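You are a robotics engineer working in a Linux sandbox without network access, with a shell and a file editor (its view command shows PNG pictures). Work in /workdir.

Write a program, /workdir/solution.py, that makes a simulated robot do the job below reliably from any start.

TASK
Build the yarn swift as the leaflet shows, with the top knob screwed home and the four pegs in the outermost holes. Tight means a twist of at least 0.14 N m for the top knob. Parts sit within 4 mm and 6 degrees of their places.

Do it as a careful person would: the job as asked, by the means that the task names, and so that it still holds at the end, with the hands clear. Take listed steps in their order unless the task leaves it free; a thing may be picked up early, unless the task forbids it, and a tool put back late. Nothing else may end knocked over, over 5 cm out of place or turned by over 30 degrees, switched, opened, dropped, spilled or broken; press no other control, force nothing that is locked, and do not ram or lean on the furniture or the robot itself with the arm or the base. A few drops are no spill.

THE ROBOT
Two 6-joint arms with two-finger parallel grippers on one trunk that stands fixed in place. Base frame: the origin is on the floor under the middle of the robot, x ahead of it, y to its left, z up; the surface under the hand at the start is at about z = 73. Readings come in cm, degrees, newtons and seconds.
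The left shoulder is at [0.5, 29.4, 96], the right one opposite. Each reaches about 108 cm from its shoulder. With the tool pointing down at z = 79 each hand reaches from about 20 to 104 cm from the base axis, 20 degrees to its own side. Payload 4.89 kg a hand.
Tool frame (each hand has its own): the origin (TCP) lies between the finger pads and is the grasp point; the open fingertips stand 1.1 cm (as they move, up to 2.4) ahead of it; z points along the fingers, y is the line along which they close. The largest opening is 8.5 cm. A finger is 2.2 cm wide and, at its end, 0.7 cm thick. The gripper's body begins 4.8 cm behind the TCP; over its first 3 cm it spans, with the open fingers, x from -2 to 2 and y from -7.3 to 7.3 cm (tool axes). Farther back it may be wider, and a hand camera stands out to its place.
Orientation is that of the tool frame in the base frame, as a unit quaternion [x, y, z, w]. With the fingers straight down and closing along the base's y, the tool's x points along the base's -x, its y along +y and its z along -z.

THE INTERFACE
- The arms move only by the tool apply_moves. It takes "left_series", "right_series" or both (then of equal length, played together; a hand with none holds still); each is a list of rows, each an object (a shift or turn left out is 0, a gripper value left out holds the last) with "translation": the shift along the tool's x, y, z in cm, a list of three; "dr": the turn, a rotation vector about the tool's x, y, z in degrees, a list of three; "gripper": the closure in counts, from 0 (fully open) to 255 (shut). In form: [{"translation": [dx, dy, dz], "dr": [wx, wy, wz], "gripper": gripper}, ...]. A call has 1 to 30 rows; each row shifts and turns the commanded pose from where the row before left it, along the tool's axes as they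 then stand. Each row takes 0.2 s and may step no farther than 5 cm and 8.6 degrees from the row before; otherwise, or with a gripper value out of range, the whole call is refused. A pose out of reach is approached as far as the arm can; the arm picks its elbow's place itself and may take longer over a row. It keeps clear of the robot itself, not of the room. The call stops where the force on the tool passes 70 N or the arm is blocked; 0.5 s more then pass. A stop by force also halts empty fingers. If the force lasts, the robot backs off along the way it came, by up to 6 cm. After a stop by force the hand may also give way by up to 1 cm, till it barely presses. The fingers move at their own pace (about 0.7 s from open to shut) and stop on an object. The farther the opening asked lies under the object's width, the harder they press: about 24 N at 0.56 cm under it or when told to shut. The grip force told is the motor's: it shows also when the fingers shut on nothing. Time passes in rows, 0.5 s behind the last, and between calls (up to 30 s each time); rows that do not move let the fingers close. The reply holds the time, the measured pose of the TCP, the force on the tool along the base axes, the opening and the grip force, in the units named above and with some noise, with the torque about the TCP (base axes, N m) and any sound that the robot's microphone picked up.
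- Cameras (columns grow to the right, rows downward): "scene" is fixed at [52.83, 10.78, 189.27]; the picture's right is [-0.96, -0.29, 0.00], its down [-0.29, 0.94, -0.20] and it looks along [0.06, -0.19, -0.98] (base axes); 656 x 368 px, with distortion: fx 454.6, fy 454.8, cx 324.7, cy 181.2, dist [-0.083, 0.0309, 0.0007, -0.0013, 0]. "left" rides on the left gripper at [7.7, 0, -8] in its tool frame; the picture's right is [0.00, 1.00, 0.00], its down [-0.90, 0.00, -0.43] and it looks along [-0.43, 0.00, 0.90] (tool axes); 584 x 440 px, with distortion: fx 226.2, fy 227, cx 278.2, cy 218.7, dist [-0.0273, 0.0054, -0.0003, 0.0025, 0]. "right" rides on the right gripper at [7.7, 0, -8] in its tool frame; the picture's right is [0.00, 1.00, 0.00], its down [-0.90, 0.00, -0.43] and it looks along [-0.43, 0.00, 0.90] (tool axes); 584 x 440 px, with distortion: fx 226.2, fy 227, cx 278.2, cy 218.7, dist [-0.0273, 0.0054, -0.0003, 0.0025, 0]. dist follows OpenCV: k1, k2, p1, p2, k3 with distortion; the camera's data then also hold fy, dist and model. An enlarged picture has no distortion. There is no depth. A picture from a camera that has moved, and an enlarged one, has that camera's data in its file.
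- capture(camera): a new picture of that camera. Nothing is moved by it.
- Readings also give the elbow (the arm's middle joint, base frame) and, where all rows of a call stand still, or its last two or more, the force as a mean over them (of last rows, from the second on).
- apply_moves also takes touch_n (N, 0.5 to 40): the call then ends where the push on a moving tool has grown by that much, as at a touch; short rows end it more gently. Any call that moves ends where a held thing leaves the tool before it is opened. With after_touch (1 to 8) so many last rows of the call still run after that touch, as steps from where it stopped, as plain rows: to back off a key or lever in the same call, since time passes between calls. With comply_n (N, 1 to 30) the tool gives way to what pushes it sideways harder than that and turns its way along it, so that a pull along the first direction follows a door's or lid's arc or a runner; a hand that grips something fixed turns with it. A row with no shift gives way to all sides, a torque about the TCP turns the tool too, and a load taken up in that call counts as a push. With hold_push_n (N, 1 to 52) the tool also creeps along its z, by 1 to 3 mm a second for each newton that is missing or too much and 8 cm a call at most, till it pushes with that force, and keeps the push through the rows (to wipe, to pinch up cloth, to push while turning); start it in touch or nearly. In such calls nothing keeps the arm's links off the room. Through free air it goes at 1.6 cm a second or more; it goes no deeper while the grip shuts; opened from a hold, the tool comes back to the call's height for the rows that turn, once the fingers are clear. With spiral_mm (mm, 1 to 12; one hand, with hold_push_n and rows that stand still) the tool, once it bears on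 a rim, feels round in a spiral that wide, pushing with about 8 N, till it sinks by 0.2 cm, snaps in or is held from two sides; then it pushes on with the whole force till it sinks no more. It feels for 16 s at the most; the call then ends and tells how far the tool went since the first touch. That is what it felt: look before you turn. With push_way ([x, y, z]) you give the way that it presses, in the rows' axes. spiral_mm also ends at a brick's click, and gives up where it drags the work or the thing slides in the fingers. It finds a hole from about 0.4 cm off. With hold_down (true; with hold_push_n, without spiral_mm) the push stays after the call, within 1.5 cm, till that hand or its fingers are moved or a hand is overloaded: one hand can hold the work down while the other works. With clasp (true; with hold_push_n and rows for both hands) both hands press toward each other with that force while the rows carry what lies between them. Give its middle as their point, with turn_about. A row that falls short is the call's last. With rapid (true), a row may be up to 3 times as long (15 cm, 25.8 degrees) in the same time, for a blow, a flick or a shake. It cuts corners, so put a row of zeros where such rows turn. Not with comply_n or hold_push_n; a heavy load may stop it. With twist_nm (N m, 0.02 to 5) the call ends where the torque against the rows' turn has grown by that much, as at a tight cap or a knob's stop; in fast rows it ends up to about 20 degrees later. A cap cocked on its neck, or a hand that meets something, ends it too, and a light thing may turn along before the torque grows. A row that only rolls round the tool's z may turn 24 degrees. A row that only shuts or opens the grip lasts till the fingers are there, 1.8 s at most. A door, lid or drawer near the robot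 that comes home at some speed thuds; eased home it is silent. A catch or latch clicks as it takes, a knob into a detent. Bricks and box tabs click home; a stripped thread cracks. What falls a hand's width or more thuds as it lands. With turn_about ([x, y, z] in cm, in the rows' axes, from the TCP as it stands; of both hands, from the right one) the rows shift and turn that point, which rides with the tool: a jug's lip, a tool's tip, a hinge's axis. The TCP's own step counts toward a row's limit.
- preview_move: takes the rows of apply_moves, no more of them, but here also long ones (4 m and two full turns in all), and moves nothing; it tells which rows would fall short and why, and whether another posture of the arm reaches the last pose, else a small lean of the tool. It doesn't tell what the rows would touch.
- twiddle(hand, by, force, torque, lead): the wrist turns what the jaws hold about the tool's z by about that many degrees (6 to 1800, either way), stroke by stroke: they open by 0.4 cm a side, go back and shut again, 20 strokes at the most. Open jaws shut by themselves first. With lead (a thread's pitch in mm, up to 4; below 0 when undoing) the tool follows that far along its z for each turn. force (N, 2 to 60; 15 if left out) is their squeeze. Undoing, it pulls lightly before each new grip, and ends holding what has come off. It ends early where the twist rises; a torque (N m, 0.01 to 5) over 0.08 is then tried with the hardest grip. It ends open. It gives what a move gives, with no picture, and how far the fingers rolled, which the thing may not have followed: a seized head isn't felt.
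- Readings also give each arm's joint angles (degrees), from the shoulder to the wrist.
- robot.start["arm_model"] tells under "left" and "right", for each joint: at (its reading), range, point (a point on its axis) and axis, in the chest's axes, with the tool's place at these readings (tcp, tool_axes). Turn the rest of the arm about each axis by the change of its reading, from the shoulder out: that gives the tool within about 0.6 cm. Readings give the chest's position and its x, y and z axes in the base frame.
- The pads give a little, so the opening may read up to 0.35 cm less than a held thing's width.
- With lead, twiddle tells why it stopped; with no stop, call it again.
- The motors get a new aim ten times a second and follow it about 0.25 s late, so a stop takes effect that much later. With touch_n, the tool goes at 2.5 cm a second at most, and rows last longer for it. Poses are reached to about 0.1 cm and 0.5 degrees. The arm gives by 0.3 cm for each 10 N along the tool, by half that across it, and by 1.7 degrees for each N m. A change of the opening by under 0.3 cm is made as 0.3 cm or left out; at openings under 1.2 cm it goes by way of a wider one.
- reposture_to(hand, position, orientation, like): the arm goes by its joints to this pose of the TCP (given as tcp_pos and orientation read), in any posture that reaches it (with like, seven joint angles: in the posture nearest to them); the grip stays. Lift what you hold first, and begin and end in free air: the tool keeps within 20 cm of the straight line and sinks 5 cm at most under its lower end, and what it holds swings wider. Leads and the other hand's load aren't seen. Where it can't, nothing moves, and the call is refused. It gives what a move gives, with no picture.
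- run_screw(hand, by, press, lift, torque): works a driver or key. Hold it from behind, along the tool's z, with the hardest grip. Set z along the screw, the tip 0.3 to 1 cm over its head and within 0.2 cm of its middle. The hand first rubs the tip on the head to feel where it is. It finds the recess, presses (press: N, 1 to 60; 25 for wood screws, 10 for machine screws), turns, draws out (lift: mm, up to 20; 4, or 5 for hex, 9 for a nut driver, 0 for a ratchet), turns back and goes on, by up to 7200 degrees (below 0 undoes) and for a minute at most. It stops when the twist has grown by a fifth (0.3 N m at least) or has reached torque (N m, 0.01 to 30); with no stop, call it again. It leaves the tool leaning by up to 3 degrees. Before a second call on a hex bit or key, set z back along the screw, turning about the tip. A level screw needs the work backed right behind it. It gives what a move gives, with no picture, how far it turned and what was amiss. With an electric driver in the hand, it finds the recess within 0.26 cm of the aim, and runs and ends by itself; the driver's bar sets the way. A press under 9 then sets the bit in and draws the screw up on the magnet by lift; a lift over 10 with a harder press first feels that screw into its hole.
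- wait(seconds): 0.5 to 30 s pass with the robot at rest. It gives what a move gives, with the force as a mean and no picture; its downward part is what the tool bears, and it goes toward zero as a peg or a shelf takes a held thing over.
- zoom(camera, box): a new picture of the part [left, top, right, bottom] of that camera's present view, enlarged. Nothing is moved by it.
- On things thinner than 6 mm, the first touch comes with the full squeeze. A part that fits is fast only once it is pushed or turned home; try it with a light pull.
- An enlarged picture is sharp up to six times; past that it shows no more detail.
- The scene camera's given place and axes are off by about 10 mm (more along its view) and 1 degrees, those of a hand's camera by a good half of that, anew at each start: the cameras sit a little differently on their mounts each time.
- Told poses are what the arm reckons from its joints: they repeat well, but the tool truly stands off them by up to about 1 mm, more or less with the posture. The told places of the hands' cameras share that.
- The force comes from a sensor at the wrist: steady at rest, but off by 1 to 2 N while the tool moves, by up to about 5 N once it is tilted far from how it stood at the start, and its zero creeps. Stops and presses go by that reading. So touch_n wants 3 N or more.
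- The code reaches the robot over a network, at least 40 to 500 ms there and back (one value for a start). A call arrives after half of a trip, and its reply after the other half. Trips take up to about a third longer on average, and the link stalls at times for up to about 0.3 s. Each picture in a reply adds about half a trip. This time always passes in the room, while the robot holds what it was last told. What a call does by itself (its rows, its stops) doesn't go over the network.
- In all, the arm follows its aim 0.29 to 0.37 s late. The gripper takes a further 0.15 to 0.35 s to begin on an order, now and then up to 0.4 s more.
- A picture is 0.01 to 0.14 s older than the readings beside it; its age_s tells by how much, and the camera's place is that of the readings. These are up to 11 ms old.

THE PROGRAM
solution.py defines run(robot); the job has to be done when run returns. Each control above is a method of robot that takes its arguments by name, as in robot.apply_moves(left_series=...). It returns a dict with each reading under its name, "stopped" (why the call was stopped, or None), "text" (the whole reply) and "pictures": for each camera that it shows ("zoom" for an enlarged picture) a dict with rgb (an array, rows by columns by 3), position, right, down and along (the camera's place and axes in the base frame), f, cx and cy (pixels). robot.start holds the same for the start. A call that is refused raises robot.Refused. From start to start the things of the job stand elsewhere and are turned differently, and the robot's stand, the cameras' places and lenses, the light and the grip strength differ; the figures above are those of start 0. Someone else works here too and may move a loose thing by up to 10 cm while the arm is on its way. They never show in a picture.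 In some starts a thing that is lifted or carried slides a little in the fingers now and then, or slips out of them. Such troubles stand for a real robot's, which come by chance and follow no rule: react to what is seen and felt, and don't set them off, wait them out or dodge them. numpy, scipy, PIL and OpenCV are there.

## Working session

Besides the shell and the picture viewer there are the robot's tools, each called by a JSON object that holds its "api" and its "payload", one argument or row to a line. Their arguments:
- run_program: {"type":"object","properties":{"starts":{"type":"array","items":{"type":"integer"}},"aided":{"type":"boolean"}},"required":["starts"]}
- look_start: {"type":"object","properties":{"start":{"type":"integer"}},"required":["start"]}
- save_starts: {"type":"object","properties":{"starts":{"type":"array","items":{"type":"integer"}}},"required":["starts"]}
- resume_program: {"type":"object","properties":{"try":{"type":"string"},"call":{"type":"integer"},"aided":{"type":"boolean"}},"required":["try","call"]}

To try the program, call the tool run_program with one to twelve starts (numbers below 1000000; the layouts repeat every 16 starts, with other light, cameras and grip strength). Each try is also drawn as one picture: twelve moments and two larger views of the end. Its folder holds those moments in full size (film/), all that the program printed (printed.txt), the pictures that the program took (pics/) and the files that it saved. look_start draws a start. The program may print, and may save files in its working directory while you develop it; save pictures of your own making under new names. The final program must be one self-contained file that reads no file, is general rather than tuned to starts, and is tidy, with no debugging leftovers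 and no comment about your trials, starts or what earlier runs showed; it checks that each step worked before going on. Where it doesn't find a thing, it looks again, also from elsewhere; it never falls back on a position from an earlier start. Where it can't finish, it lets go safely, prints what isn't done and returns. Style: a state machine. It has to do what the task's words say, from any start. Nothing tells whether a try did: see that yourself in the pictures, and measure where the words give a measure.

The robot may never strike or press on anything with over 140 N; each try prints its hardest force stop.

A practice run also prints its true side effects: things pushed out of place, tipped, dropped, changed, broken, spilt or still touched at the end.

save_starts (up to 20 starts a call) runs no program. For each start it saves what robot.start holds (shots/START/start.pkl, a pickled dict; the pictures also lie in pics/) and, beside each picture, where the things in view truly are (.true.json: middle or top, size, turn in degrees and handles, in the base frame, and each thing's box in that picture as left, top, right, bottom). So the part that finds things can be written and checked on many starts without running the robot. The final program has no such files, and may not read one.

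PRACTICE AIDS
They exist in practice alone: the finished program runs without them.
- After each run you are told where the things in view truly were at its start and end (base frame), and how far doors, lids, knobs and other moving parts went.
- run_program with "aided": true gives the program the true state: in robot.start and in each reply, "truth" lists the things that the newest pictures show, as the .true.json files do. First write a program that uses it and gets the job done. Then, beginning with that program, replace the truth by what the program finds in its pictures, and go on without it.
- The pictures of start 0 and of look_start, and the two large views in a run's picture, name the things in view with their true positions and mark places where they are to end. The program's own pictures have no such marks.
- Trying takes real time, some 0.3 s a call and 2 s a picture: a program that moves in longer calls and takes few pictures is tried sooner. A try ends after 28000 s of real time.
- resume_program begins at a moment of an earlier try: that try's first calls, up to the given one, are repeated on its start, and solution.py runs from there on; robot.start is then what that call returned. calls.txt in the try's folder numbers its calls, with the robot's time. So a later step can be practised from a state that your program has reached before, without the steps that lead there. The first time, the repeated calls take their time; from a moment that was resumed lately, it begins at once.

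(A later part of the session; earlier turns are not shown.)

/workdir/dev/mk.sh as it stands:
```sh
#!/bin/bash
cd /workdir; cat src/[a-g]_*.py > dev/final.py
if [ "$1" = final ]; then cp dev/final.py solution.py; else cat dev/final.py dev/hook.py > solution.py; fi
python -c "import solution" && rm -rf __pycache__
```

```bash
cd /workdir && cat src/g_build.py; cat dev/mkres.py; cat dev/stress.py
```

```text
# ---------------------------------------------------------------- the job

class State(Enum):
    SURVEY = "survey"
    CHOOSE = "choose"
    SEARCH = "search"
    SITE = "site"
    PICK = "pick"
    DRAG = "drag"
    SET_ASIDE = "set_aside"
    TURN_OVER = "turn_over"
    SWING = "swing"
    PLACE = "place"
    CHECK = "check"
    TIGHTEN = "tighten"
    PRESS = "press"
    RECOVER = "recover"
    FINISH = "finish"
    DONE = "done"


class Builder:
    """The state machine; each state is the method of its name and returns the next state."""

    PATIENCE = 16
    KNOB_TORQUE, THREAD_PITCH_MM = 0.2, 1.0
    HARDEST_PUSH = 40.0
    NUDGES = (0.0, 0.3, -0.25, 0.15, 0.55, -0.5)

    def __init__(self, robot):
        self.bench = Bench(robot)
        self.foot = self.bench.foot
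        self.part, self.hand = self.foot, None
        self.setbacks = Counter()
        self.stumbles = 0
        self.push, self.angle, self.chosen_site = 18.0, 0.0, None

    def run(self):
        state = State.SURVEY
        while state is not State.DONE:
            try:
                state = getattr(self, state.value)()
            except Setback as setback:
                print(f"Setback in {state.value}: {setback}.")
                self.setbacks[self.part] += 1
                self.stumbles += 1
                state = State.RECOVER
            if state is not State.DONE and self.setbacks[self.part] >= self.PATIENCE:
                state = State.FINISH

    def survey(self):
        bench = self.bench
        bench.take_overview()
        for hand in bench.hands:
            hand.rise(max(hand.rest[2, 3] - hand.pose[2, 3], 0))
            hand.move(hand.rest, 4.0)
        bench.take_overview()
        bench.map_room()
        for hand in bench.hands:
            if not hand.calibrated:
                bench.calibrate(hand)
        bench.search()
        bench.map_stand()
        return State.CHOOSE

    def choose(self):
        """Goes on with the first step of the leaflet that isn't done."""
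        for part in self.bench.parts:
            self.part = part
            if part.pose is None:
                return State.SEARCH
            if not part.placed:
                return State.SITE if part is self.foot else State.PLACE if part is self.held() else State.PICK
            if part.shape is KNOB and not part.fast:
                return State.TIGHTEN
            if part.shape is PEG and not part.fast and all(peg.placed for peg in self.pair()):
                return self.once_square(12, State.PRESS)
        return self.once_square(3, State.FINISH)

    def once_square(self, tolerance, state):
        """A state, unless the arms have first to be turned back to where the leaflet shows them."""
        self.angle = -self.bench.drift()
        return State.SWING if abs(self.angle) > tolerance else state

    def held(self):
        return self.hand and self.hand.part

    def pair(self):
        return [part for part in self.bench.parts if part.shape is PEG and part.base is self.part.base]

    def search(self):
        """Looks for a missing part; one that was lost over its place is first sought there."""
        bench, part = self.bench, self.part
        if part.base and part.last_pose is not None and norm((part.last_pose - part.goal())[:2, 3]) < 4:
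            with suppress(Setback):
                bench.inspect(bench.nearest_hand(part.last_pose[:3, 3]), part)
        bench.search()
        if part.pose is None:
            self.setbacks[part] += self.PATIENCE // 4
            raise Setback(f"the {part.name} was not found")
        if part is self.foot and self.chosen_site is not None:
            part.placed = gap(part.pose, self.chosen_site) < 3
        elif self.foot.placed and part.seated():
            self.hand = bench.nearest_hand(part.middle)
            return State.CHECK
        return State.CHOOSE

    def site(self):
        """Leaves the foot where it is if the swift has room there, else shifts it."""
        bench, foot = self.bench, self.foot
        hand = self.hand if self.held() else bench.nearest_hand(foot.middle)
        bench.map_bare_table(hand)
        views = bench.look_at(hand, FOOT, foot.pose)
        bench.refit(foot, views)
        site = bench.best_site()
        if gap(site, foot.pose) > 1 or abs(wrap(heading(site) - heading(foot.pose))) > 2:
            if self.held():
                return State.SET_ASIDE
            grasp = bench.grasp(foot, site[None], [hand])
            if grasp.hand:
                self.hand = hand
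                bench.take(grasp, views)
                start, end = hand.pose, site @ inv(hand.hold)
                hand.rise(0.3)
                hand.play(hand.rows(hand.path(hand.pose, shift(z=0.3) @ end, 0.5)), touch_n=10)
                hand.feel(frame((*hand.pose[:2, 3], start[2, 3] - 0.1), hand.pose[:3, :3]), 0.2)
                foot.pose = levelled(foot.pose)
                hand.let_go()
                bench.refit(foot, bench.look_at(hand, FOOT, foot.pose))
        foot.placed, self.chosen_site = True, foot.pose
        print("The foot stands ready.")
        return State.CHOOSE

    def plan_pick(self, part):
        """A grasp that brings a part to its place or else to the table, and the state to follow.

        If the arms of the swift or other things are in the way, that is a state that makes room.
        """
        bench = self.bench
        aims = ((bench.carrying_grasp, State.PLACE), (bench.shifting_grasp, State.SET_ASIDE))
        for (planner, state), self.angle in product(aims, bench.swings()):
            with bench.supposing(self.angle):
                grasp = planner(part)
            if grasp.hand:
                return grasp, State.SWING if self.angle else state
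        return Grasp(part), State.DRAG

    def pick(self):
        bench, part = self.bench, self.part
        if part.shape is PEG:
            bench.allot_pegs()
        hand = self.plan_pick(part)[0].hand or bench.nearest_hand(part.middle)
        views = bench.look_at(hand, part.shape, part.pose)
        bench.refit(part, views)
        grasp, state = self.plan_pick(part)
        if state in (State.SWING, State.DRAG):
            return state
        if part.rolls and len(part.misses) > 2:
            return State.DRAG
        self.hand = hand = grasp.hand
        bench.take(grasp, views)
        if part.shape is PEG and lean(part.pose) < 10 and part.pose[2, 3] < TABLE + 2:
            bench.fixtures.append((COLLAR, levelled(part.pose)))
        if grasp.way_out.any():
            hand.rise(0.4)
            if hand.feel(frame(grasp.way_out) @ hand.pose):
                hand.let_go()
                raise Setback(f"the {part.name} is caught under the swift")
        hand.rise(4.0, 0.7)
        bench.refit_hold(hand, bench.views_of_work(hand))
        self.stumbles = 0
        return state

    def drag(self):
        """Draws a part that the fingers can't get round a little way into the open."""
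        bench, part = self.bench, self.part
        part.misses.clear()
        touch, stroke = bench.dragging(part)
        self.setbacks[part] += 1
        hand = touch.hand
        tool = bench.approach(touch, bench.look_at(hand, part.shape, part.pose))
        if hand.feel(shift(z=-0.8) @ tool, 0.2, 3.5):
            hand.rise(-0.12)
            hand.feel(frame(stroke) @ hand.pose, 0.15, 12)
            part.pose = frame(stroke / 2) @ part.pose
        hand.rise(0.5, 0.1)
        hand.rise(4.0)
        return State.CHOOSE

    def set_aside(self):
        """Puts the held part down, to take it afresh from there."""
        bench, hand = self.bench, self.hand
        self.setbacks[hand.part] += 1
        self.stumbles = 0
        tool = bench.setting_down(hand)
        bench.go(hand, shift(z=3) @ tool)
        hand.feel(shift(z=-1) @ tool, 0.3)
        hand.let_go()
        return State.CHOOSE

    def turn_over(self):
        """Passes a bar that had rolled over to the other hand, a quarter turn nearer upright."""
        bench, giver, part = self.bench, self.hand, self.part
        taker = bench.other(giver)
        tool, form, hold = bench.meeting(giver)
        bench.park(taker)
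        bench.go(giver, tool)
        bench.refit_hold(giver, bench.views_of_work(giver))
        tool = part.pose @ part.shape.roll @ inv(hold @ form.roll)
        taker.grip(form.width + 2)
        bench.go(taker, above(tool, 5))
        taker.settle(above(tool, 3.5))
        if taker.feel(tool) or not taker.close_on(form):
            taker.move(above(tool, 5))
            raise Setback(f"the {taker.side} hand missed the {part.name}")
        giver.let_go()
        part.shape, taker.part, taker.hold, self.hand = form, part, hold, taker
        taker.track_part()
        bench.park(giver)
        bench.refit_hold(taker, bench.views_of_work(taker))
        return State.CHOOSE

    def swing(self):
        """Turns the arms on the axle by the angle that is wanted, or by a part of it."""
        bench, angle = self.bench, np.clip(self.angle, -45, 45)
        self.setbacks[self.part] += 1
        grasp = min((bench.grasp(arm, bench.about_axle([angle]) @ arm.pose, offsets=(9.0, 12.0))
                     for arm in bench.parts if arm.placed and arm.shape in ARMS),
                    key=lambda each: each.cost)
        if not grasp.hand:
            raise Setback("no hand can turn the arms")
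        hand, arm = grasp.hand, grasp.part
        views = bench.look_at(hand, arm.shape, arm.pose)
        bench.refit(arm, views)
        bench.take(grasp, views)
        with bench.supposing(0):
            hand.follow(bench.about_axle(np.linspace(0, angle, int(abs(angle) / 2) + 2)) @ hand.pose)
        bench.put(arm, hand.pose @ hand.hold)
        hand.let_go()
        views = bench.look_at(hand, arm.shape, arm.pose)
        bench.refit(self.foot, views)
        bench.refit(arm, views)
        return State.CHOOSE

    def nudge(self):
        """A change of aim for a new attempt along the line of sight, which one camera judges worst."""
        hand = self.hand
        if not self.bench.other(hand).parked:
            return frame()
        sight = unit(hand.part.pose[:3, 3] - (hand.pose @ CAMERA)[:3, 3])
        return frame(self.NUDGES[self.stumbles % len(self.NUDGES)] * sight * [1, 1, 0])

    def align(self, height, tolerance):
        """Brings the held part to hang so many cm over where it enters its base."""
        bench, hand = self.bench, self.hand
        part = hand.part
        for _ in range(4):
            views = bench.views_of_work(hand)
            bench.refit_hold(hand, views)
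            bench.refit_base(part, views)
            goal = spun_like(part.shape, part.goal(), part.pose)
            goal = self.nudge() @ shift(z=part.entry + height) @ goal
            error = inv(goal) @ part.pose
            askew = max(lean(error), abs(heading(error)))
            if norm(error[:2, 3]) < tolerance and abs(error[2, 3]) < 0.4 and askew < 12 * tolerance:
                break
            if error[2, 3] < -height:
                hand.rise(-error[2, 3])
            hand.move(goal @ inv(hand.hold), 1.0)

    def lower(self):
        """Slides the held part down the axle and tells whether it is far enough to let go.

        A bar that misses the axle may swing in the fingers unfelt, so that is looked at too.
        """
        hand = self.hand
        part = hand.part
        seat = part.level_goal()[2, 3]
        seated = shift(z=seat - part.pose[2, 3]) @ hand.pose
        allowed = 0.85 if part.shape in (WASHER, KNOB) else 0.3
        for force in (5.0, 9.0, 14.0):
            hand.feel(shift(z=-0.05 * force) @ seated, 0.3, force)
            if part.pose[2, 3] - seat < allowed:
                break
        if isinstance(part.shape, Bar):
            self.bench.refit_hold(hand, self.bench.views_of_work(hand))
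        return part.pose[2, 3] - seat < max(allowed, 0.7)

    def stick(self):
        """Starts the held peg in its hole and tells whether it sticks there.

        The arm rocks down under the push; it follows the peg back up only if that is in.
        """
        bench, hand = self.bench, self.hand
        peg = hand.part
        rim = shift(z=peg.level_goal()[2, 3] + TENON - peg.pose[2, 3]) @ hand.pose
        hand.feel(shift(z=-1.8) @ rim, 0.25, 3.5)
        for lift, leeway in ((0.25, 0.0), (0.9, 0.35)):
            hand.move(shift(z=lift) @ rim, 0.4)
            views = bench.views_of_work(hand)
            bench.refit(peg.base, views)
            bench.refit_hold(hand, views)
            tip = peg.offset()[:3, 3]
            if norm(tip[:2]) < 0.7 and tip[2] < TENON + leeway:
                break
        else:
            return False
        if leeway:
            hand.feel(shift(z=-1.8) @ rim, 0.25, 3.5)
        hand.move(shift(z=np.clip(tip[2] - TENON, -0.7, 0)) @ rim, 0.4)
        return True

    def place(self):
        """Sets the held part on its base. The other hand watches if it is awkward to see."""
        bench, hand, part = self.bench, self.hand, self.part
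        if part.shape.quarters:
            return State.TURN_OVER
        tool, _ = bench.placing(hand, part, hand.hold, part.goal() @ spins(part.shape))
        if tool is None or (part.shape is KNOB and slant(tool) > 4):
            return State.SET_ASIDE
        bench.make_way(hand)
        bench.go(hand, shift(z=part.entry + 3) @ tool)
        if slant(tool) > 32 or self.stumbles or (part.shape is PEG and self.setbacks[part]):
            with suppress(Setback):
                next(bench.tour(bench.other(hand), part.pose[:3, 3] - 1.5 * UP, 26, [50]))
        self.align(3, 0.25)
        self.align(0.7, 0.07)
        if part.shape is not PEG:
            bench.make_way(hand)
        if not (self.stick() if part.shape is PEG else self.lower()):
            hand.rise(part.goal()[2, 3] + part.entry + 3 - part.pose[2, 3], 0.7)
            raise Setback(f"the {part.name} did not go home")
        if part.shape is KNOB:
            self.twiddle(hand, 540)
            hand.rise(4.0, 1.0)
        else:
            hand.let_go()
        return State.CHECK

    def check(self):
        part = self.part
        self.bench.inspect(self.hand, part)
        if not part.seated():
            raise Setback(f"the {part.name} is not in its place")
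        part.placed = True
        print(f"The {part.name} is on.")
        return State.CHOOSE

    def twiddle(self, hand, angle):
        """Screws the knob on and tells whether it has reached its torque. The hand ends open."""
        hand.part = None
        reply = self.bench.link.call("twiddle", hand=hand.side, by=angle, force=15,
                                     torque=self.KNOB_TORQUE, lead=self.THREAD_PITCH_MM)
        return "rose to the torque" in (reply["stopped"] or "")

    def plan_tighten(self):
        """A grasp for the knob and, if the other hand has room, one that steadies a foot."""
        bench, knob, plans = self.bench, self.part, []
        for hand in bench.hands:
            grasp = bench.grasp(knob, hands=[hand], square=True)
            for bar in bench.parts[:2] if grasp.hand else ():
                plans.append((grasp, bench.grasp(bar, hands=[bench.other(hand)], offsets=(9.5, 11.0),
                                                 other_tool=grasp.tool, also=[(SWEEP, knob.pose)])))
        if not plans:
            raise Setback("no hand reaches the knob")
        return min(plans, key=lambda plan: plan[0].cost + min(plan[1].cost, 100))

    def tighten(self):
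        """Screws the knob home while the other hand keeps the feet from turning along."""
        bench, knob = self.bench, self.part
        grasp, steady = self.plan_tighten()
        hand, helper = grasp.hand, steady.hand
        knob_views = bench.look_at(hand, KNOB, knob.pose)
        if helper:
            bench.take(steady, bench.look_at(helper, steady.part.shape, steady.part.pose))
        bench.take(grasp, knob_views)
        tight = any(self.twiddle(hand, 720) for _ in range(5))
        hand.rise(4.0, 1.0)
        if helper:
            bench.park(hand)
            helper.let_go()
        bench.inspect(hand, knob)
        if knob.offset()[2, 3] > 0.25 or not tight:
            raise Setback("the knob is not home")
        knob.fast = True
        print("The knob is tight.")
        return State.CHOOSE

    def plan_press(self):
        """Grasps for the two pegs of an arm, one for each hand."""
        bench, plans = self.bench, []
        for hand, (peg, mate) in product(bench.hands, permutations(self.pair())):
            first = bench.grasp(peg, hands=[hand])
            if first.hand:
                plans.append((first, bench.grasp(mate, hands=[bench.other(hand)], other_tool=first.tool)))
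        plans = [plan for plan in plans if plan[1].hand]
        if not plans:
            raise Setback("the hands can't reach both pegs")
        return min(plans, key=lambda plan: plan[0].cost + plan[1].cost)

    def move_both(self, changes):
        """Moves both hands at once and returns the mean upward force on them."""
        hands = self.bench.hands
        series = {f"{hand.side}_series": hand.rows([change @ hand.pose]) + [{}] * 3
                  for hand, change in zip(hands, changes)}
        if self.bench.link.call("apply_moves", **series)["stopped"]:
            raise Setback("the hands were stopped at the pegs")
        return np.mean([hand.upthrust for hand in hands])

    def push_home(self):
        """Pushes the two held pegs down, harder while they are short of their seats, and eases off."""
        hands, waist = self.bench.hands, PEG.waist * UP
        ways = np.array([apply(hand.part.level_goal(), waist) - apply(hand.pose @ hand.hold, waist)
                         for hand in hands])
        seats = [hand.pose[2, 3] + way[2] for hand, way in zip(hands, ways)]
        rest = self.move_both([frame()] * 2)
        for step in range(24):
            force = self.move_both(frame(ways / 5) if step < 5 else [shift(z=-0.2)] * 2) - rest
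            short = max(hand.pose[2, 3] - seat for hand, seat in zip(hands, seats))
            if force > (self.push if short < 0.3 else self.HARDEST_PUSH):
                break
        for _ in range(20):
            if force > 3:
                force = self.move_both([shift(z=0.2)] * 2) - rest

    def press(self):
        """Pushes an arm's two pegs home at once, so that each holds the arm against the other."""
        bench, plan = self.bench, self.plan_press()
        for grasp in plan:
            views = bench.look(grasp.hand, grasp.part.middle, (18, 8), 28)
            bench.refit(grasp.part.base, views)
            bench.refit(grasp.part, views)
            bench.take(grasp, views)
        self.push_home()
        for grasp in plan:
            grasp.hand.release()
        for grasp in plan:
            grasp.hand.rise(5.0, 1.0)
        for grasp in plan[::-1]:
            bench.inspect(grasp.hand, grasp.part)
        if any(peg.offset()[2, 3] > 0.3 or lean(peg.offset()) > 4.5 for peg in self.pair()):
            self.push = min(self.push + 10, self.HARDEST_PUSH)
            raise Setback("a peg is not home")
        for peg in self.pair():
            peg.fast = True
        print(f"Both pegs of the {self.part.base.name} are home.")
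        return State.CHOOSE

    def recover(self):
        """Lets go of what stands on its own, lifts the hands clear, and goes on."""
        for hand in self.bench.hands:
            if hand.part and (hand.part.placed or hand.part is self.foot):
                hand.let_go()
        if not all(hand.calibrated for hand in self.bench.hands):
            return State.SURVEY
        if self.held() and self.held().shape is not PEG and self.stumbles > 2:
            return State.SET_ASIDE
        return State.CHOOSE

    def finish(self):
        """Leaves both hands empty and clear, and tells what is done."""
        for hand in self.bench.hands:
            with suppress(Setback):
                if hand.part and not hand.part.placed:
                    self.hand = hand
                    self.set_aside()
            with suppress(Setback):
                if hand.part and not hand.part.placed:
                    hand.feel(shift(z=TABLE - lowest(hand.part.shape, hand.part.pose)) @ hand.pose)
                if hand.part:
                    hand.let_go()
                self.bench.park(hand)
        undone = [part.name for part in self.bench.parts
                  if not part.placed or (part.shape in (KNOB, PEG) and not part.fast)]
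        print("Not done: " + ", ".join(undone) + "." if undone else "The yarn swift is built.")
        return State.DONE


def run(robot):
    Builder(robot).run()
import sys,pickle,zlib,base64,subprocess
run=sys.argv[1]; S=pickle.load(open(f'/workdir/runs/{run}/snaps.pkl','rb')); call=max(k for k in S if k<=int(sys.argv[2])); tr=open(f'/workdir/runs/{run}/trace.txt').read().split('\n'); n=max(int(l.split()[0]) for l in tr if l[:4].strip().isdigit()); print('call',call+len(open(f'/workdir/runs/{run}/calls.txt').readlines())-n)
subprocess.run('/workdir/dev/mk.sh')
open('/workdir/solution.py','a').write('\nimport zlib,base64\nRESUME=zlib.decompress(base64.b64decode(%r))\n'%base64.b64encode(zlib.compress(S[call]))+'\n'.join(sys.argv[3:])+'\n')

# ---- DEV: practise recovery by letting go of some parts on the way
PLAN={}; SEEN=set(); RNG=[]
_play=Hand.play
def _dropping(s,rows,**o):
    p=s.part
    if not RNG: RNG.append(np.random.default_rng(int(1e4*abs(s.link.robot.start['pictures']['scene']['position'][0]))))
    if p is not None and p.base is not None and not p.placed and 'gripper' not in rows[0]:
        if p not in SEEN:
            SEEN.add(p); g=RNG[0]
            if g.random()<(PEGDROP if p.shape is PEG else DROP): PLAN[p]=int(g.integers(5,25) if g.random()<.65 else g.integers(25,70))
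        if p in PLAN and PLAN[p]<len(rows):
            k=PLAN.pop(p); first=[dict(r) for r in rows[:k+3]]; first[k]['gripper']=int((8.53-s.opening-1.0)/.0335)
            T('  DROP %s at %s'%(p.name,_v(p.pose[:3,3])))
            return _play(s,first+[{},{'gripper':255},{},{}],**o) or (len(rows)>k+3 and _play(s,rows[k+3:],**o))
        if p in PLAN: PLAN[p]-=len(rows)
    return _play(s,rows,**o)
Hand.play=_dropping
_print2=print
def print(*a):
    if 'slipped out' in str(a[0]): T('> '+str(a[0]))
    else: _print2(*a)
```

```bash
cd /workdir && sed -n '/^ *6[6-9][0-9] /,/^ *74[0-9] /p' runs/054_start220/trace.txt | cut -c1-170 | head -90; python dev/mkres.py 054_start220 718 UNTIL=8 PAT=8; cat dev/hook.py | head -120
```

```text
 660  1462   refit peg in q0.67 at [35.97 -8.69 79.84] y23 l0.1 E[-0.03 0.01 0.14] tl0
 665  1470    apply r z85.45 F[-0.1, 0.9, -0.2] w3.55 
 669  1476   took peg in right ang [-119.85 -10.19 -0.20] w1.96
 672  1478   hold peg in q0.66 at [36.01 -8.62 83.79] y-120 l0.4 E[0.01 0.08 -0.01] tl0 in [1.80 -0.07 11.35]
 672  1478 PICK peg in the lower arm -> PLACE
 672  1478   DROP peg in the lower arm at [36.03 -8.65 78.04]
 674  1487  ! place: the peg in the lower arm slipped out of the fingers
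 674  1487 > Setback in place: the peg in the lower arm slipped out of the fingers.
 674  1487 RECOVER peg in the lower arm -> CHOOSE
 684  1537   ident yarn peg q0.62 at [70.29 0.54 75.98] y105 l90.5 E[-0.01 -0.06 0.08] tl90; left 0
 684  1537 SEARCH peg in the lower arm -> CHOOSE
 688  1548   refit peg in q0.66 at [70.36 0.55 75.93] y96 l90.1 E[0.06 -0.05 0.03] tl90
 688  1548 PICK peg in the lower arm -> SWING
 693  1568   refit lower  q0.70 at [68.34 6.76 78.72] y148 l0.9 E[0.04 0.06 0.02] tl0 dy0.3
 696  1579    apply l z83.96 F[0.2, -1.1, -0.2] w4.64 
 701  1584   refit lower  q0.69 at [68.41 6.67 78.67] y148 l0.5 E[0.11 -0.03 -0.03] tl0 dy0.1
 706  1593    apply l z80.32 F[0.4, -1.0, -0.3] w4.64 
 711  1600   took lower  left ang [147.95 -0.43 0.24] w3.00
 718  1617   refit foot q0.71 at [68.47 6.71 76.75] y104 l0.0 E[0.17 -0.09 -0.05] tl0 dy0.6
 718  1617   refit lower  q0.70 at [68.31 6.66 78.66] y-166 l0.7 E[0.01 -0.04 -0.04] tl0 dy0.6
 718  1617 SWING peg in the lower arm -> CHOOSE
 723  1634   refit peg in q0.71 at [70.28 0.54 76.06] y93 l89.4 E[-0.02 -0.06 0.16] tl90
 726  1646    apply r z81.42 F[-0.7, -0.6, 0.2] w2.89 
 731  1652   refit peg in q0.73 at [70.29 0.55 76.06] y20 l89.4 E[-0.01 -0.05 0.16] tl90
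 734  1657    apply r z77.86 F[-0.7, -0.6, 0.4] w2.89 
 736  1660   took peg in right ang [-174.24 9.43 0.10] w1.96
 739  1662   hold peg in q0.69 at [70.69 0.60 78.00] y-174 l64.5 E[-0.01 -0.00 0.10] tl65 in [8.61 -0.05 7.84]
 739  1662 PICK peg in the lower arm -> SET_ASIDE
 740  1672  ! set_aside: the right hand fell short
call 718


# ---- DEV HOOK
import pickle, time, traceback
TRACE=[]; TAP=[None]
def _pack(r):
    r=dict(r)
    if r.get('pictures'): r['pictures']={k:dict(p,rgb=cv2.imencode('.png',np.ascontiguousarray(p['rgb']))[1]) for k,p in r['pictures'].items()}
    return r
class Tap:
    def __init__(s,robot):
        s.robot=robot; s.start=robot.start; s.Refused=robot.Refused; s.log=[('start',{},_pack(robot.start))]; s.truth=robot.start.get('truth'); s.t=0
    def __getattr__(s,name):
        def call(**k):
            try: r=getattr(s.robot,name)(**k)
            except s.robot.Refused as e: s.log.append((name,k,{'refused':str(e)})); raise
            s.log.append((name,k,_pack(r))); s.t=r.get('t',s.t)
            if r.get('pictures'): s.truth=r.get('truth')
            if r.get('stopped') or 'touch_n' in k or name=='twiddle':
                h=k.get('hand') or ('left' if 'left_series' in k else 'right')
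                T('   %s %s z%.2f F%s w%.2f %s'%(name[:5],h[0],r[h+'_tcp_pos'][2],r[h+'_contact_force'],r[h+'_grip_width'],(r['stopped'] or '')[:40]))
            return r
        return call
def T(x): TRACE.append('%4d %5.0f %s'%(len(TAP[0].log)-1,TAP[0].t,x))
NAMES={FOOT:'swift foot',CROSS:'cross foot',SPACER:'spacer',WASHER:'brass washer',KNOB:'top knob',PEG:'yarn peg',LOWER_ARM:'swift arm',UPPER_ARM:'swift arm'}
def _v(a): return '['+' '.join('%.2f'%x for x in a)+']'
def _err(shape,pose):
    if pose is None: return 'None'
    c=apply(pose,UP*(3.6 if shape is FOOT else .9 if shape is CROSS else shape.height/2)); out='at %s y%.0f l%.1f'%(_v(c),heading(pose),lean(pose))
    ts=[t for t in TAP[0].truth or [] if t['name']==NAMES[shape.upright]]
    if ts:
        t=min(ts,key=lambda t:norm(c-t['centre'])); out+=' E%s tl%d'%(_v(c-t['centre']),t['tilt'])
        if isinstance(shape,Bar): out+=' dy%.1f'%wrap(heading(pose)-t['yaw'],180)
    return out
def _wrap(cls,name,after):
    f=getattr(cls,name)
    def g(s,*a,**k):
        try: r=f(s,*a,**k)
        except Setback as e: T(' ! %s: %s'%(name,e)); raise
        x=after(s,r,*a,**k)
        if x: T(x)
        return r
    setattr(cls,name,g)
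for _s in State:
    if _s is not State.DONE: _wrap(Builder,_s.value,lambda s,r,_s=_s:None if _s is State.CHOOSE else '%s %s -> %s'%(_s.name,s.part.name,r.name))
_wrap(Bench,'refit',lambda s,r,part,*a,**k:'  refit %s q%.2f %s'%(part.name[:6],r.quality,_err(part.shape,part.pose)))
_wrap(Bench,'refit_hold',lambda s,r,hand,*a,**k:'  hold %s q%.2f %s in %s'%(hand.part.name[:6],r.quality,_err(hand.part.shape,hand.part.pose),_v(hand.hold[:3,3])))
LASTTIP=['']
_wrap(Bench,'refit_hold',lambda s,r,hand,*a,**k:LASTTIP.__setitem__(0,LASTTIP[0].split('|')[-1]+'|'+_v(hand.part.offset()[:3,3])) if hand.part.shape is PEG and hand.part.base.pose is not None else None)
_wrap(Bench,'identify',lambda s,r,hand,rough,*a:'  ident %s q%.2f %s; left %d'%(NAMES[rough.shape],rough.likeness,_err(rough.shape,rough.pose),len(s.missing())))
_wrap(Bench,'calibrate',lambda s,r,hand:'  calib %s %s %s'%(hand.side,_v(hand.mount[:3,3]),_v(Rotation.from_matrix(hand.mount[:3,:3]).as_rotvec(degrees=True))))
_wrap(Bench,'take',lambda s,r,g,*a:'  took %s %s ang %s w%.2f'%(g.part.name[:6],g.hand.side,_v(tool_angles(g.hand.pose)),g.hand.reading('grip_width')))
_wrap(Bench,'inspect',lambda s,r,hand,part:(lambda r:'  offset %s %s l%.1f y%.1f %s'%(part.name[:6],_v(r[:3,3]),lean(r),heading(r),_err(part.shape,part.pose)))(part.offset()))
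_wrap(Room,'meeting',lambda s,r,g:'  meet %s %s ang %s -> q%d'%(g.side,_v(r[0][:3,3]),_v(tool_angles(r[0])),r[1].quarters))
_wrap(Builder,'once_square',lambda s,r,*a:'  drift %.1f'%-s.angle)
_wrap(Builder,'stick',lambda s,r:'  stick %s tip %s'%(r,LASTTIP[0]))
_wrap(Builder,'move_both',lambda s,r,*a:'   both F %s z %s'%(_v([h.reading('contact_force')[2] for h in s.bench.hands]),_v([h.pose[2,3] for h in s.bench.hands])))
_wrap(Builder,'plan_tighten',lambda s,r:'  tighten %s %.1f helper %.1f'%(r[0].hand.side,r[0].cost,r[1].cost))
SNAPS={}; RESUME=None
SHAPES=dict(LEAFLET=LEAFLET,WALL=WALL,COLLAR=COLLAR,STAND=STAND)
def snap(B):
    b=B.bench; ix=lambda p:None if p is None else b.parts.index(p)
    return dict(parts=[{k:v for k,v in vars(p).items() if k not in('shape','base','seat','entry','name')}|{'q':p.shape.quarters} for p in b.parts],site=B.chosen_site,thin=1,
      hands=[(h.mount,h.calibrated,ix(h.part),h.hold) for h in b.hands],fixtures=[([k for k,v in SHAPES.items() if v is sh][0],P) for sh,P in b.fixtures],
      table=b.table,area=b.area,bare=b.bare,hand=B.hand and b.hands.index(B.hand),readings={k:v for k,v in b.link.readings.items() if k not in('pictures','text','truth','arm_model')},
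      lens={k:(dict(p,rgb=None),p['rgb'].shape) for k,p in b.link.robot.start['pictures'].items()})
def restore(B,S):
    b=B.bench
    for p,d in zip(b.parts,S['parts']): vars(p).update(d); p.shape=rolled(p.shape,d.get('q',0))
    for p in b.parts[:2]*(not S.get('thin')):
        for k in ('pose','last_pose'):
            if getattr(p,k) is not None: setattr(p,k,shift(z=.2)@getattr(p,k))
    B.chosen_site=S.get('site',b.foot.pose if b.foot.placed else None)
    for h,(m,c,i,hold) in zip(b.hands,S['hands']): h.mount,h.calibrated,h.part,h.hold=m,c,None if i is None else b.parts[i],hold
    b.fixtures=[(SHAPES[k],P) for k,P in S['fixtures']]; b.table,b.bare,b.area,b.searches=S['table'],S['bare'],S.get('area',cv2.dilate(S['table'].astype(np.uint8),np.ones((15,15),np.uint8))>0),1; B.hand=None if S['hand'] is None else b.hands[S['hand']]
    B.survey=lambda: State.CHOOSE
    if globals().get('SEATYAW'): b.arm.seat=b.arm.seat@turn('z',SEATYAW)
    if globals().get('PREP'): b.link.call('wait',seconds=.5); exec(PREP,globals(),dict(b=b,B=B))
    if globals().get('LOSE'): b.parts[LOSE].lose()
_choose=Builder.choose
def _snapping(s):
    SNAPS[len(TAP[0].log)-1]=pickle.dumps(snap(s))
    u=globals().get('UNTIL')
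    if u and all(p.placed and (p.fast or p.shape is not KNOB or u==6) for p in s.bench.parts[:u+1]): return State.DONE
    return _choose(s)
Builder.choose=_snapping
def run(robot):
    tap=TAP[0]=Tap(robot); t0=time.process_time(); S=RESUME and pickle.loads(RESUME)
    if S: tap.start=dict(S['readings'],pictures={k:dict(p,rgb=np.zeros(sh,np.uint8)) for k,(p,sh) in S['lens'].items()}); tap.log[0]=('resume',S,_pack(tap.start))
    B=TAP[1:]=[Builder(tap)]; B[0].PATIENCE=globals().get('PAT',B[0].PATIENCE)
    if S: restore(B[0],S)
    try: B[0].run()
    except Exception as e:
        if type(e).__name__!='EndOfLog': print(traceback.format_exc()[-700:]); T(traceback.format_exc())
    finally:
        print('t %.0f calls %d cpu %.0f'%(tap.t,len(tap.log),time.process_time()-t0))
        if type(robot).__name__!='Replay':
            open('trace.txt','w').write('\n'.join(TRACE)+'\n'); pickle.dump(SNAPS,open('snaps.pkl','wb'))
            for i in range(0,len(tap.log),125): pickle.dump(tap.log[i:i+125],open('log%02d.pkl'%(i//125),'wb'))
_say=print
def print(*a):
    T('> '+str(a[0]))
    if not str(a[0]).startswith(('The ','Both')) or 'built' in a[0]: _say(*a)
_wrap(Room,'dragging',lambda s,r,p:'  dragging %s at %s ang %s stroke %s'%(r[0].hand.side,_v(r[0].tool[:3,3]),_v(tool_angles(r[0].tool)),_v(r[1])))
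```

{"api": "resume_program", "payload": {
  "try": "054_start220",
  "call": 718,
  "aided": true
}}

```text
start 220: the program ran to its end; ended at 1764 s after 80 calls; force stops 0; side effects: none; picture: runs/055_start220/film.png
truly, at the start (base frame, cm): swift foot middle [68.4, 6.8, 76.8], turned 103.0 degrees; cross foot middle [59.2, -17.9, 74.6], turned -41.0 degrees; spacer middle [38.2, 5.0, 74.9], turned 118.0 degrees; brass washer middle [43.1, -8.4, 74.9], turned -139.0 degrees; swift arm middle [88.1, 27.7, 75.5], turned -31.0 degrees; swift arm middle [91.5, 33.4, 75.5], turned -31.0 degrees; yarn peg middle [32.0, -4.2, 79.7], turned -139.0 degrees; yarn peg middle [36.0, -8.7, 79.7], turned -139.0 degrees; yarn peg middle [39.9, -13.2, 79.7], turned -139.0 degrees; yarn peg middle [43.9, -17.7, 79.7], turned -139.0 degrees; top knob middle [50.8, -20.3, 75.2], turned -139.0 degrees; parts board middle [89.8, 30.5, 73.8], turned -121.0 degrees; parts board middle [44.0, -10.3, 74.3], turned -139.0 degrees
truly, at the end (base frame, cm): swift foot middle [68.3, 6.7, 76.8], turned 103.0 degrees; cross foot middle [68.3, 6.7, 74.1], turned 13.0 degrees; spacer middle [68.4, 6.7, 76.3], turned 117.0 degrees; swift arm middle [68.3, 6.7, 78.7], turned 14.0 degrees; swift arm middle [68.3, 6.7, 78.7], turned -77.0 degrees; yarn peg middle [32.0, -4.2, 79.7], turned -139.0 degrees; yarn peg middle [87.3, 11.4, 85.0], turned -71.0 degrees; yarn peg middle [49.3, 2.1, 85.0], turned -95.0 degrees; yarn peg middle [43.9, -17.7, 79.7], turned -139.0 degrees; top knob middle [68.3, 6.7, 81.1], turned -130.0 degrees; parts board middle [89.8, 30.5, 73.8], turned -121.0 degrees; leaflet middle [96.0, -12.4, 86.3], turned -138.0 degrees
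t 1763 calls 81 cpu 21
```

```bash
cd /workdir && cut -c1-170 runs/055_start220/trace.txt | head -50; echo; sed -n '/^10[7-9][0-9] /,/^11[1-2][0-9] /p' runs/054_start209/trace.txt | cut -c1-170 | head -40
```

```text
   4  1629   refit peg in q0.79 at [70.36 0.55 76.02] y90 l89.4 E[0.06 -0.05 0.12] tl90
   7  1649    apply l z81.28 F[1.1, -0.1, -0.8] w2.93 
  12  1654   refit peg in q0.80 at [70.36 0.55 76.00] y91 l89.3 E[0.06 -0.05 0.10] tl90
  17  1662    apply l z77.77 F[1.4, -0.2, -0.7] w2.93 
  22  1669   took peg in left ang [-173.76 9.21 0.30] w1.96
  24  1675    apply l z78.08 F[0.7, -0.4, -1.4] w1.96 
  27  1677   hold peg in q0.81 at [77.89 3.23 80.41] y32 l90.6 E[0.09 -0.07 0.11] tl90 in [10.33 0.11 3.29]
  27  1677 PICK peg in the lower arm -> SET_ASIDE
  29  1689    apply l z75.71 F[0.9, -0.7, -0.8] w1.96 stopped in row 13 (left hand): the force
  31  1693 SET_ASIDE peg in the lower arm -> CHOOSE
  35  1700   refit peg in q0.80 at [48.01 14.01 73.87] y-69 l88.1 E[0.11 0.01 -0.03] tl88
  38  1712    apply l z79.29 F[3.3, 2.2, -2.6] w3.44 
  43  1717   refit peg in q0.82 at [48.01 14.02 73.87] y-148 l88.2 E[0.11 0.02 -0.03] tl88
  48  1725    apply l z75.80 F[3.2, 2.3, -2.5] w3.44 
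  53  1732   took peg in left ang [-150.68 38.06 -0.31] w1.48
  56  1734   hold peg in q0.81 at [48.04 13.96 77.80] y-157 l88.6 E[0.04 0.06 -0.00] tl89 in [3.80 -0.05 5.69]
  56  1734 PICK peg in the lower arm -> PLACE
  59  1740   hold peg in q0.74 at [87.21 11.28 88.51] y-151 l0.9 E[0.11 -0.02 0.11] tl1 in [3.77 -0.02 5.69]
  59  1740   refit lower  q0.73 at [68.43 6.63 78.61] y-166 l1.0 E[0.13 -0.07 -0.09] tl0 dy0.8
  61  1740   hold peg in q0.74 at [87.20 11.27 88.51] y-151 l1.0 E[0.10 -0.03 0.11] tl1 in [3.77 -0.01 5.69]
  61  1740   refit lower  q0.74 at [68.43 6.63 78.61] y-166 l1.0 E[0.13 -0.07 -0.09] tl0 dy0.8
  64  1743   hold peg in q0.72 at [87.33 11.22 86.05] y-151 l1.0 E[0.03 0.02 0.05] tl0 in [3.75 -0.05 5.75]
  64  1743   refit lower  q0.75 at [68.45 6.67 78.63] y-166 l0.8 E[0.15 -0.03 -0.07] tl0 dy0.7
  67  1745   hold peg in q0.70 at [87.36 11.38 86.01] y-151 l0.7 E[0.06 0.08 0.11] tl1 in [3.76 -0.00 5.75]
  67  1745   refit lower  q0.77 at [68.44 6.71 78.62] y-166 l0.9 E[0.14 0.01 -0.08] tl0 dy0.7
  68  1749    apply l z85.01 F[-1.0, -5.8, 5.9] w1.48 stopped in row 11 (left hand): the force
  71  1751   refit lower  q0.76 at [68.45 6.72 78.62] y-166 l1.6 E[0.15 0.02 -0.08] tl1 dy0.6
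  71  1751   hold peg in q0.69 at [87.36 11.31 85.49] y-151 l2.4 E[0.06 0.01 0.09] tl1 in [3.58 0.00 5.94]
  72  1753   stick True tip [0.04 -0.05 2.26]|[-0.22 -0.03 1.34]
  74  1757 PLACE peg in the lower arm -> CHECK
  80  1763   refit lower  q0.72 at [68.39 6.62 78.67] y-166 l0.9 E[0.09 -0.08 -0.03] tl0 dy-0.1
  80  1763   offset peg in [0.01 -0.03 1.35] l1.2 y0.0 at [87.38 11.40 85.13] y-157 l1.1 E[0.08 0.00 0.13] tl1
  80  1763 > The peg in the lower arm is on.
  80  1763 CHECK peg in the lower arm -> CHOOSE
  80  1763 > t 1763 calls 81 cpu 21

1076  2596   refit upper  q0.69 at [69.25 14.28 78.63] y144 l1.0 E[0.05 -0.02 -0.07] tl180 dy0.1
1076  2596   offset peg in [0.01 -0.00 1.42] l0.9 y0.0 at [53.36 25.73 85.03] y155 l0.7 E[-0.04 -0.07 0.03] tl1
1076  2596 > The peg in the upper arm is on.
1076  2596 CHECK peg in the upper arm -> CHOOSE
1081  2612   refit peg in q0.81 at [66.95 21.17 74.87] y25 l100.5 E[0.05 0.07 -0.03] tl100
1085  2630    apply l z79.08 F[-1.0, -1.4, 0.2] w2.91 
1090  2636   refit peg in q0.82 at [66.95 21.18 74.90] y20 l100.6 E[0.05 0.08 -0.00] tl100
1095  2644    apply l z75.49 F[-0.6, -1.3, 0.1] w2.91 
1097  2647   took peg in left ang [-84.10 50.75 0.34] w1.95
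1100  2650   hold peg in q0.56 at [66.81 22.89 78.49] y-85 l78.7 E[-0.09 1.89 0.99] tl83 in [4.11 -0.04 8.64]
1100  2650 PICK peg in the upper arm -> PLACE
1103  2657  ! refit_hold: the peg in the upper arm can't be made out in the fingers
1103  2657  ! refit_hold: the peg in the upper arm can't be made out in the fingers
1103  2657  ! place: the peg in the upper arm can't be made out in the fingers
1103  2657 > Setback in place: the peg in the upper arm can't be made out in the fingers.
1103  2657 RECOVER peg in the upper arm -> CHOOSE
1108  2666  ! refit_hold: the peg in the upper arm can't be made out in the fingers
1108  2666  ! refit_hold: the peg in the upper arm can't be made out in the fingers
1108  2666  ! place: the peg in the upper arm can't be made out in the fingers
1108  2666 > Setback in place: the peg in the upper arm can't be made out in the fingers.
1108  2666 RECOVER peg in the upper arm -> CHOOSE
1114  2682  ! refit_hold: the peg in the upper arm can't be made out in the fingers
```

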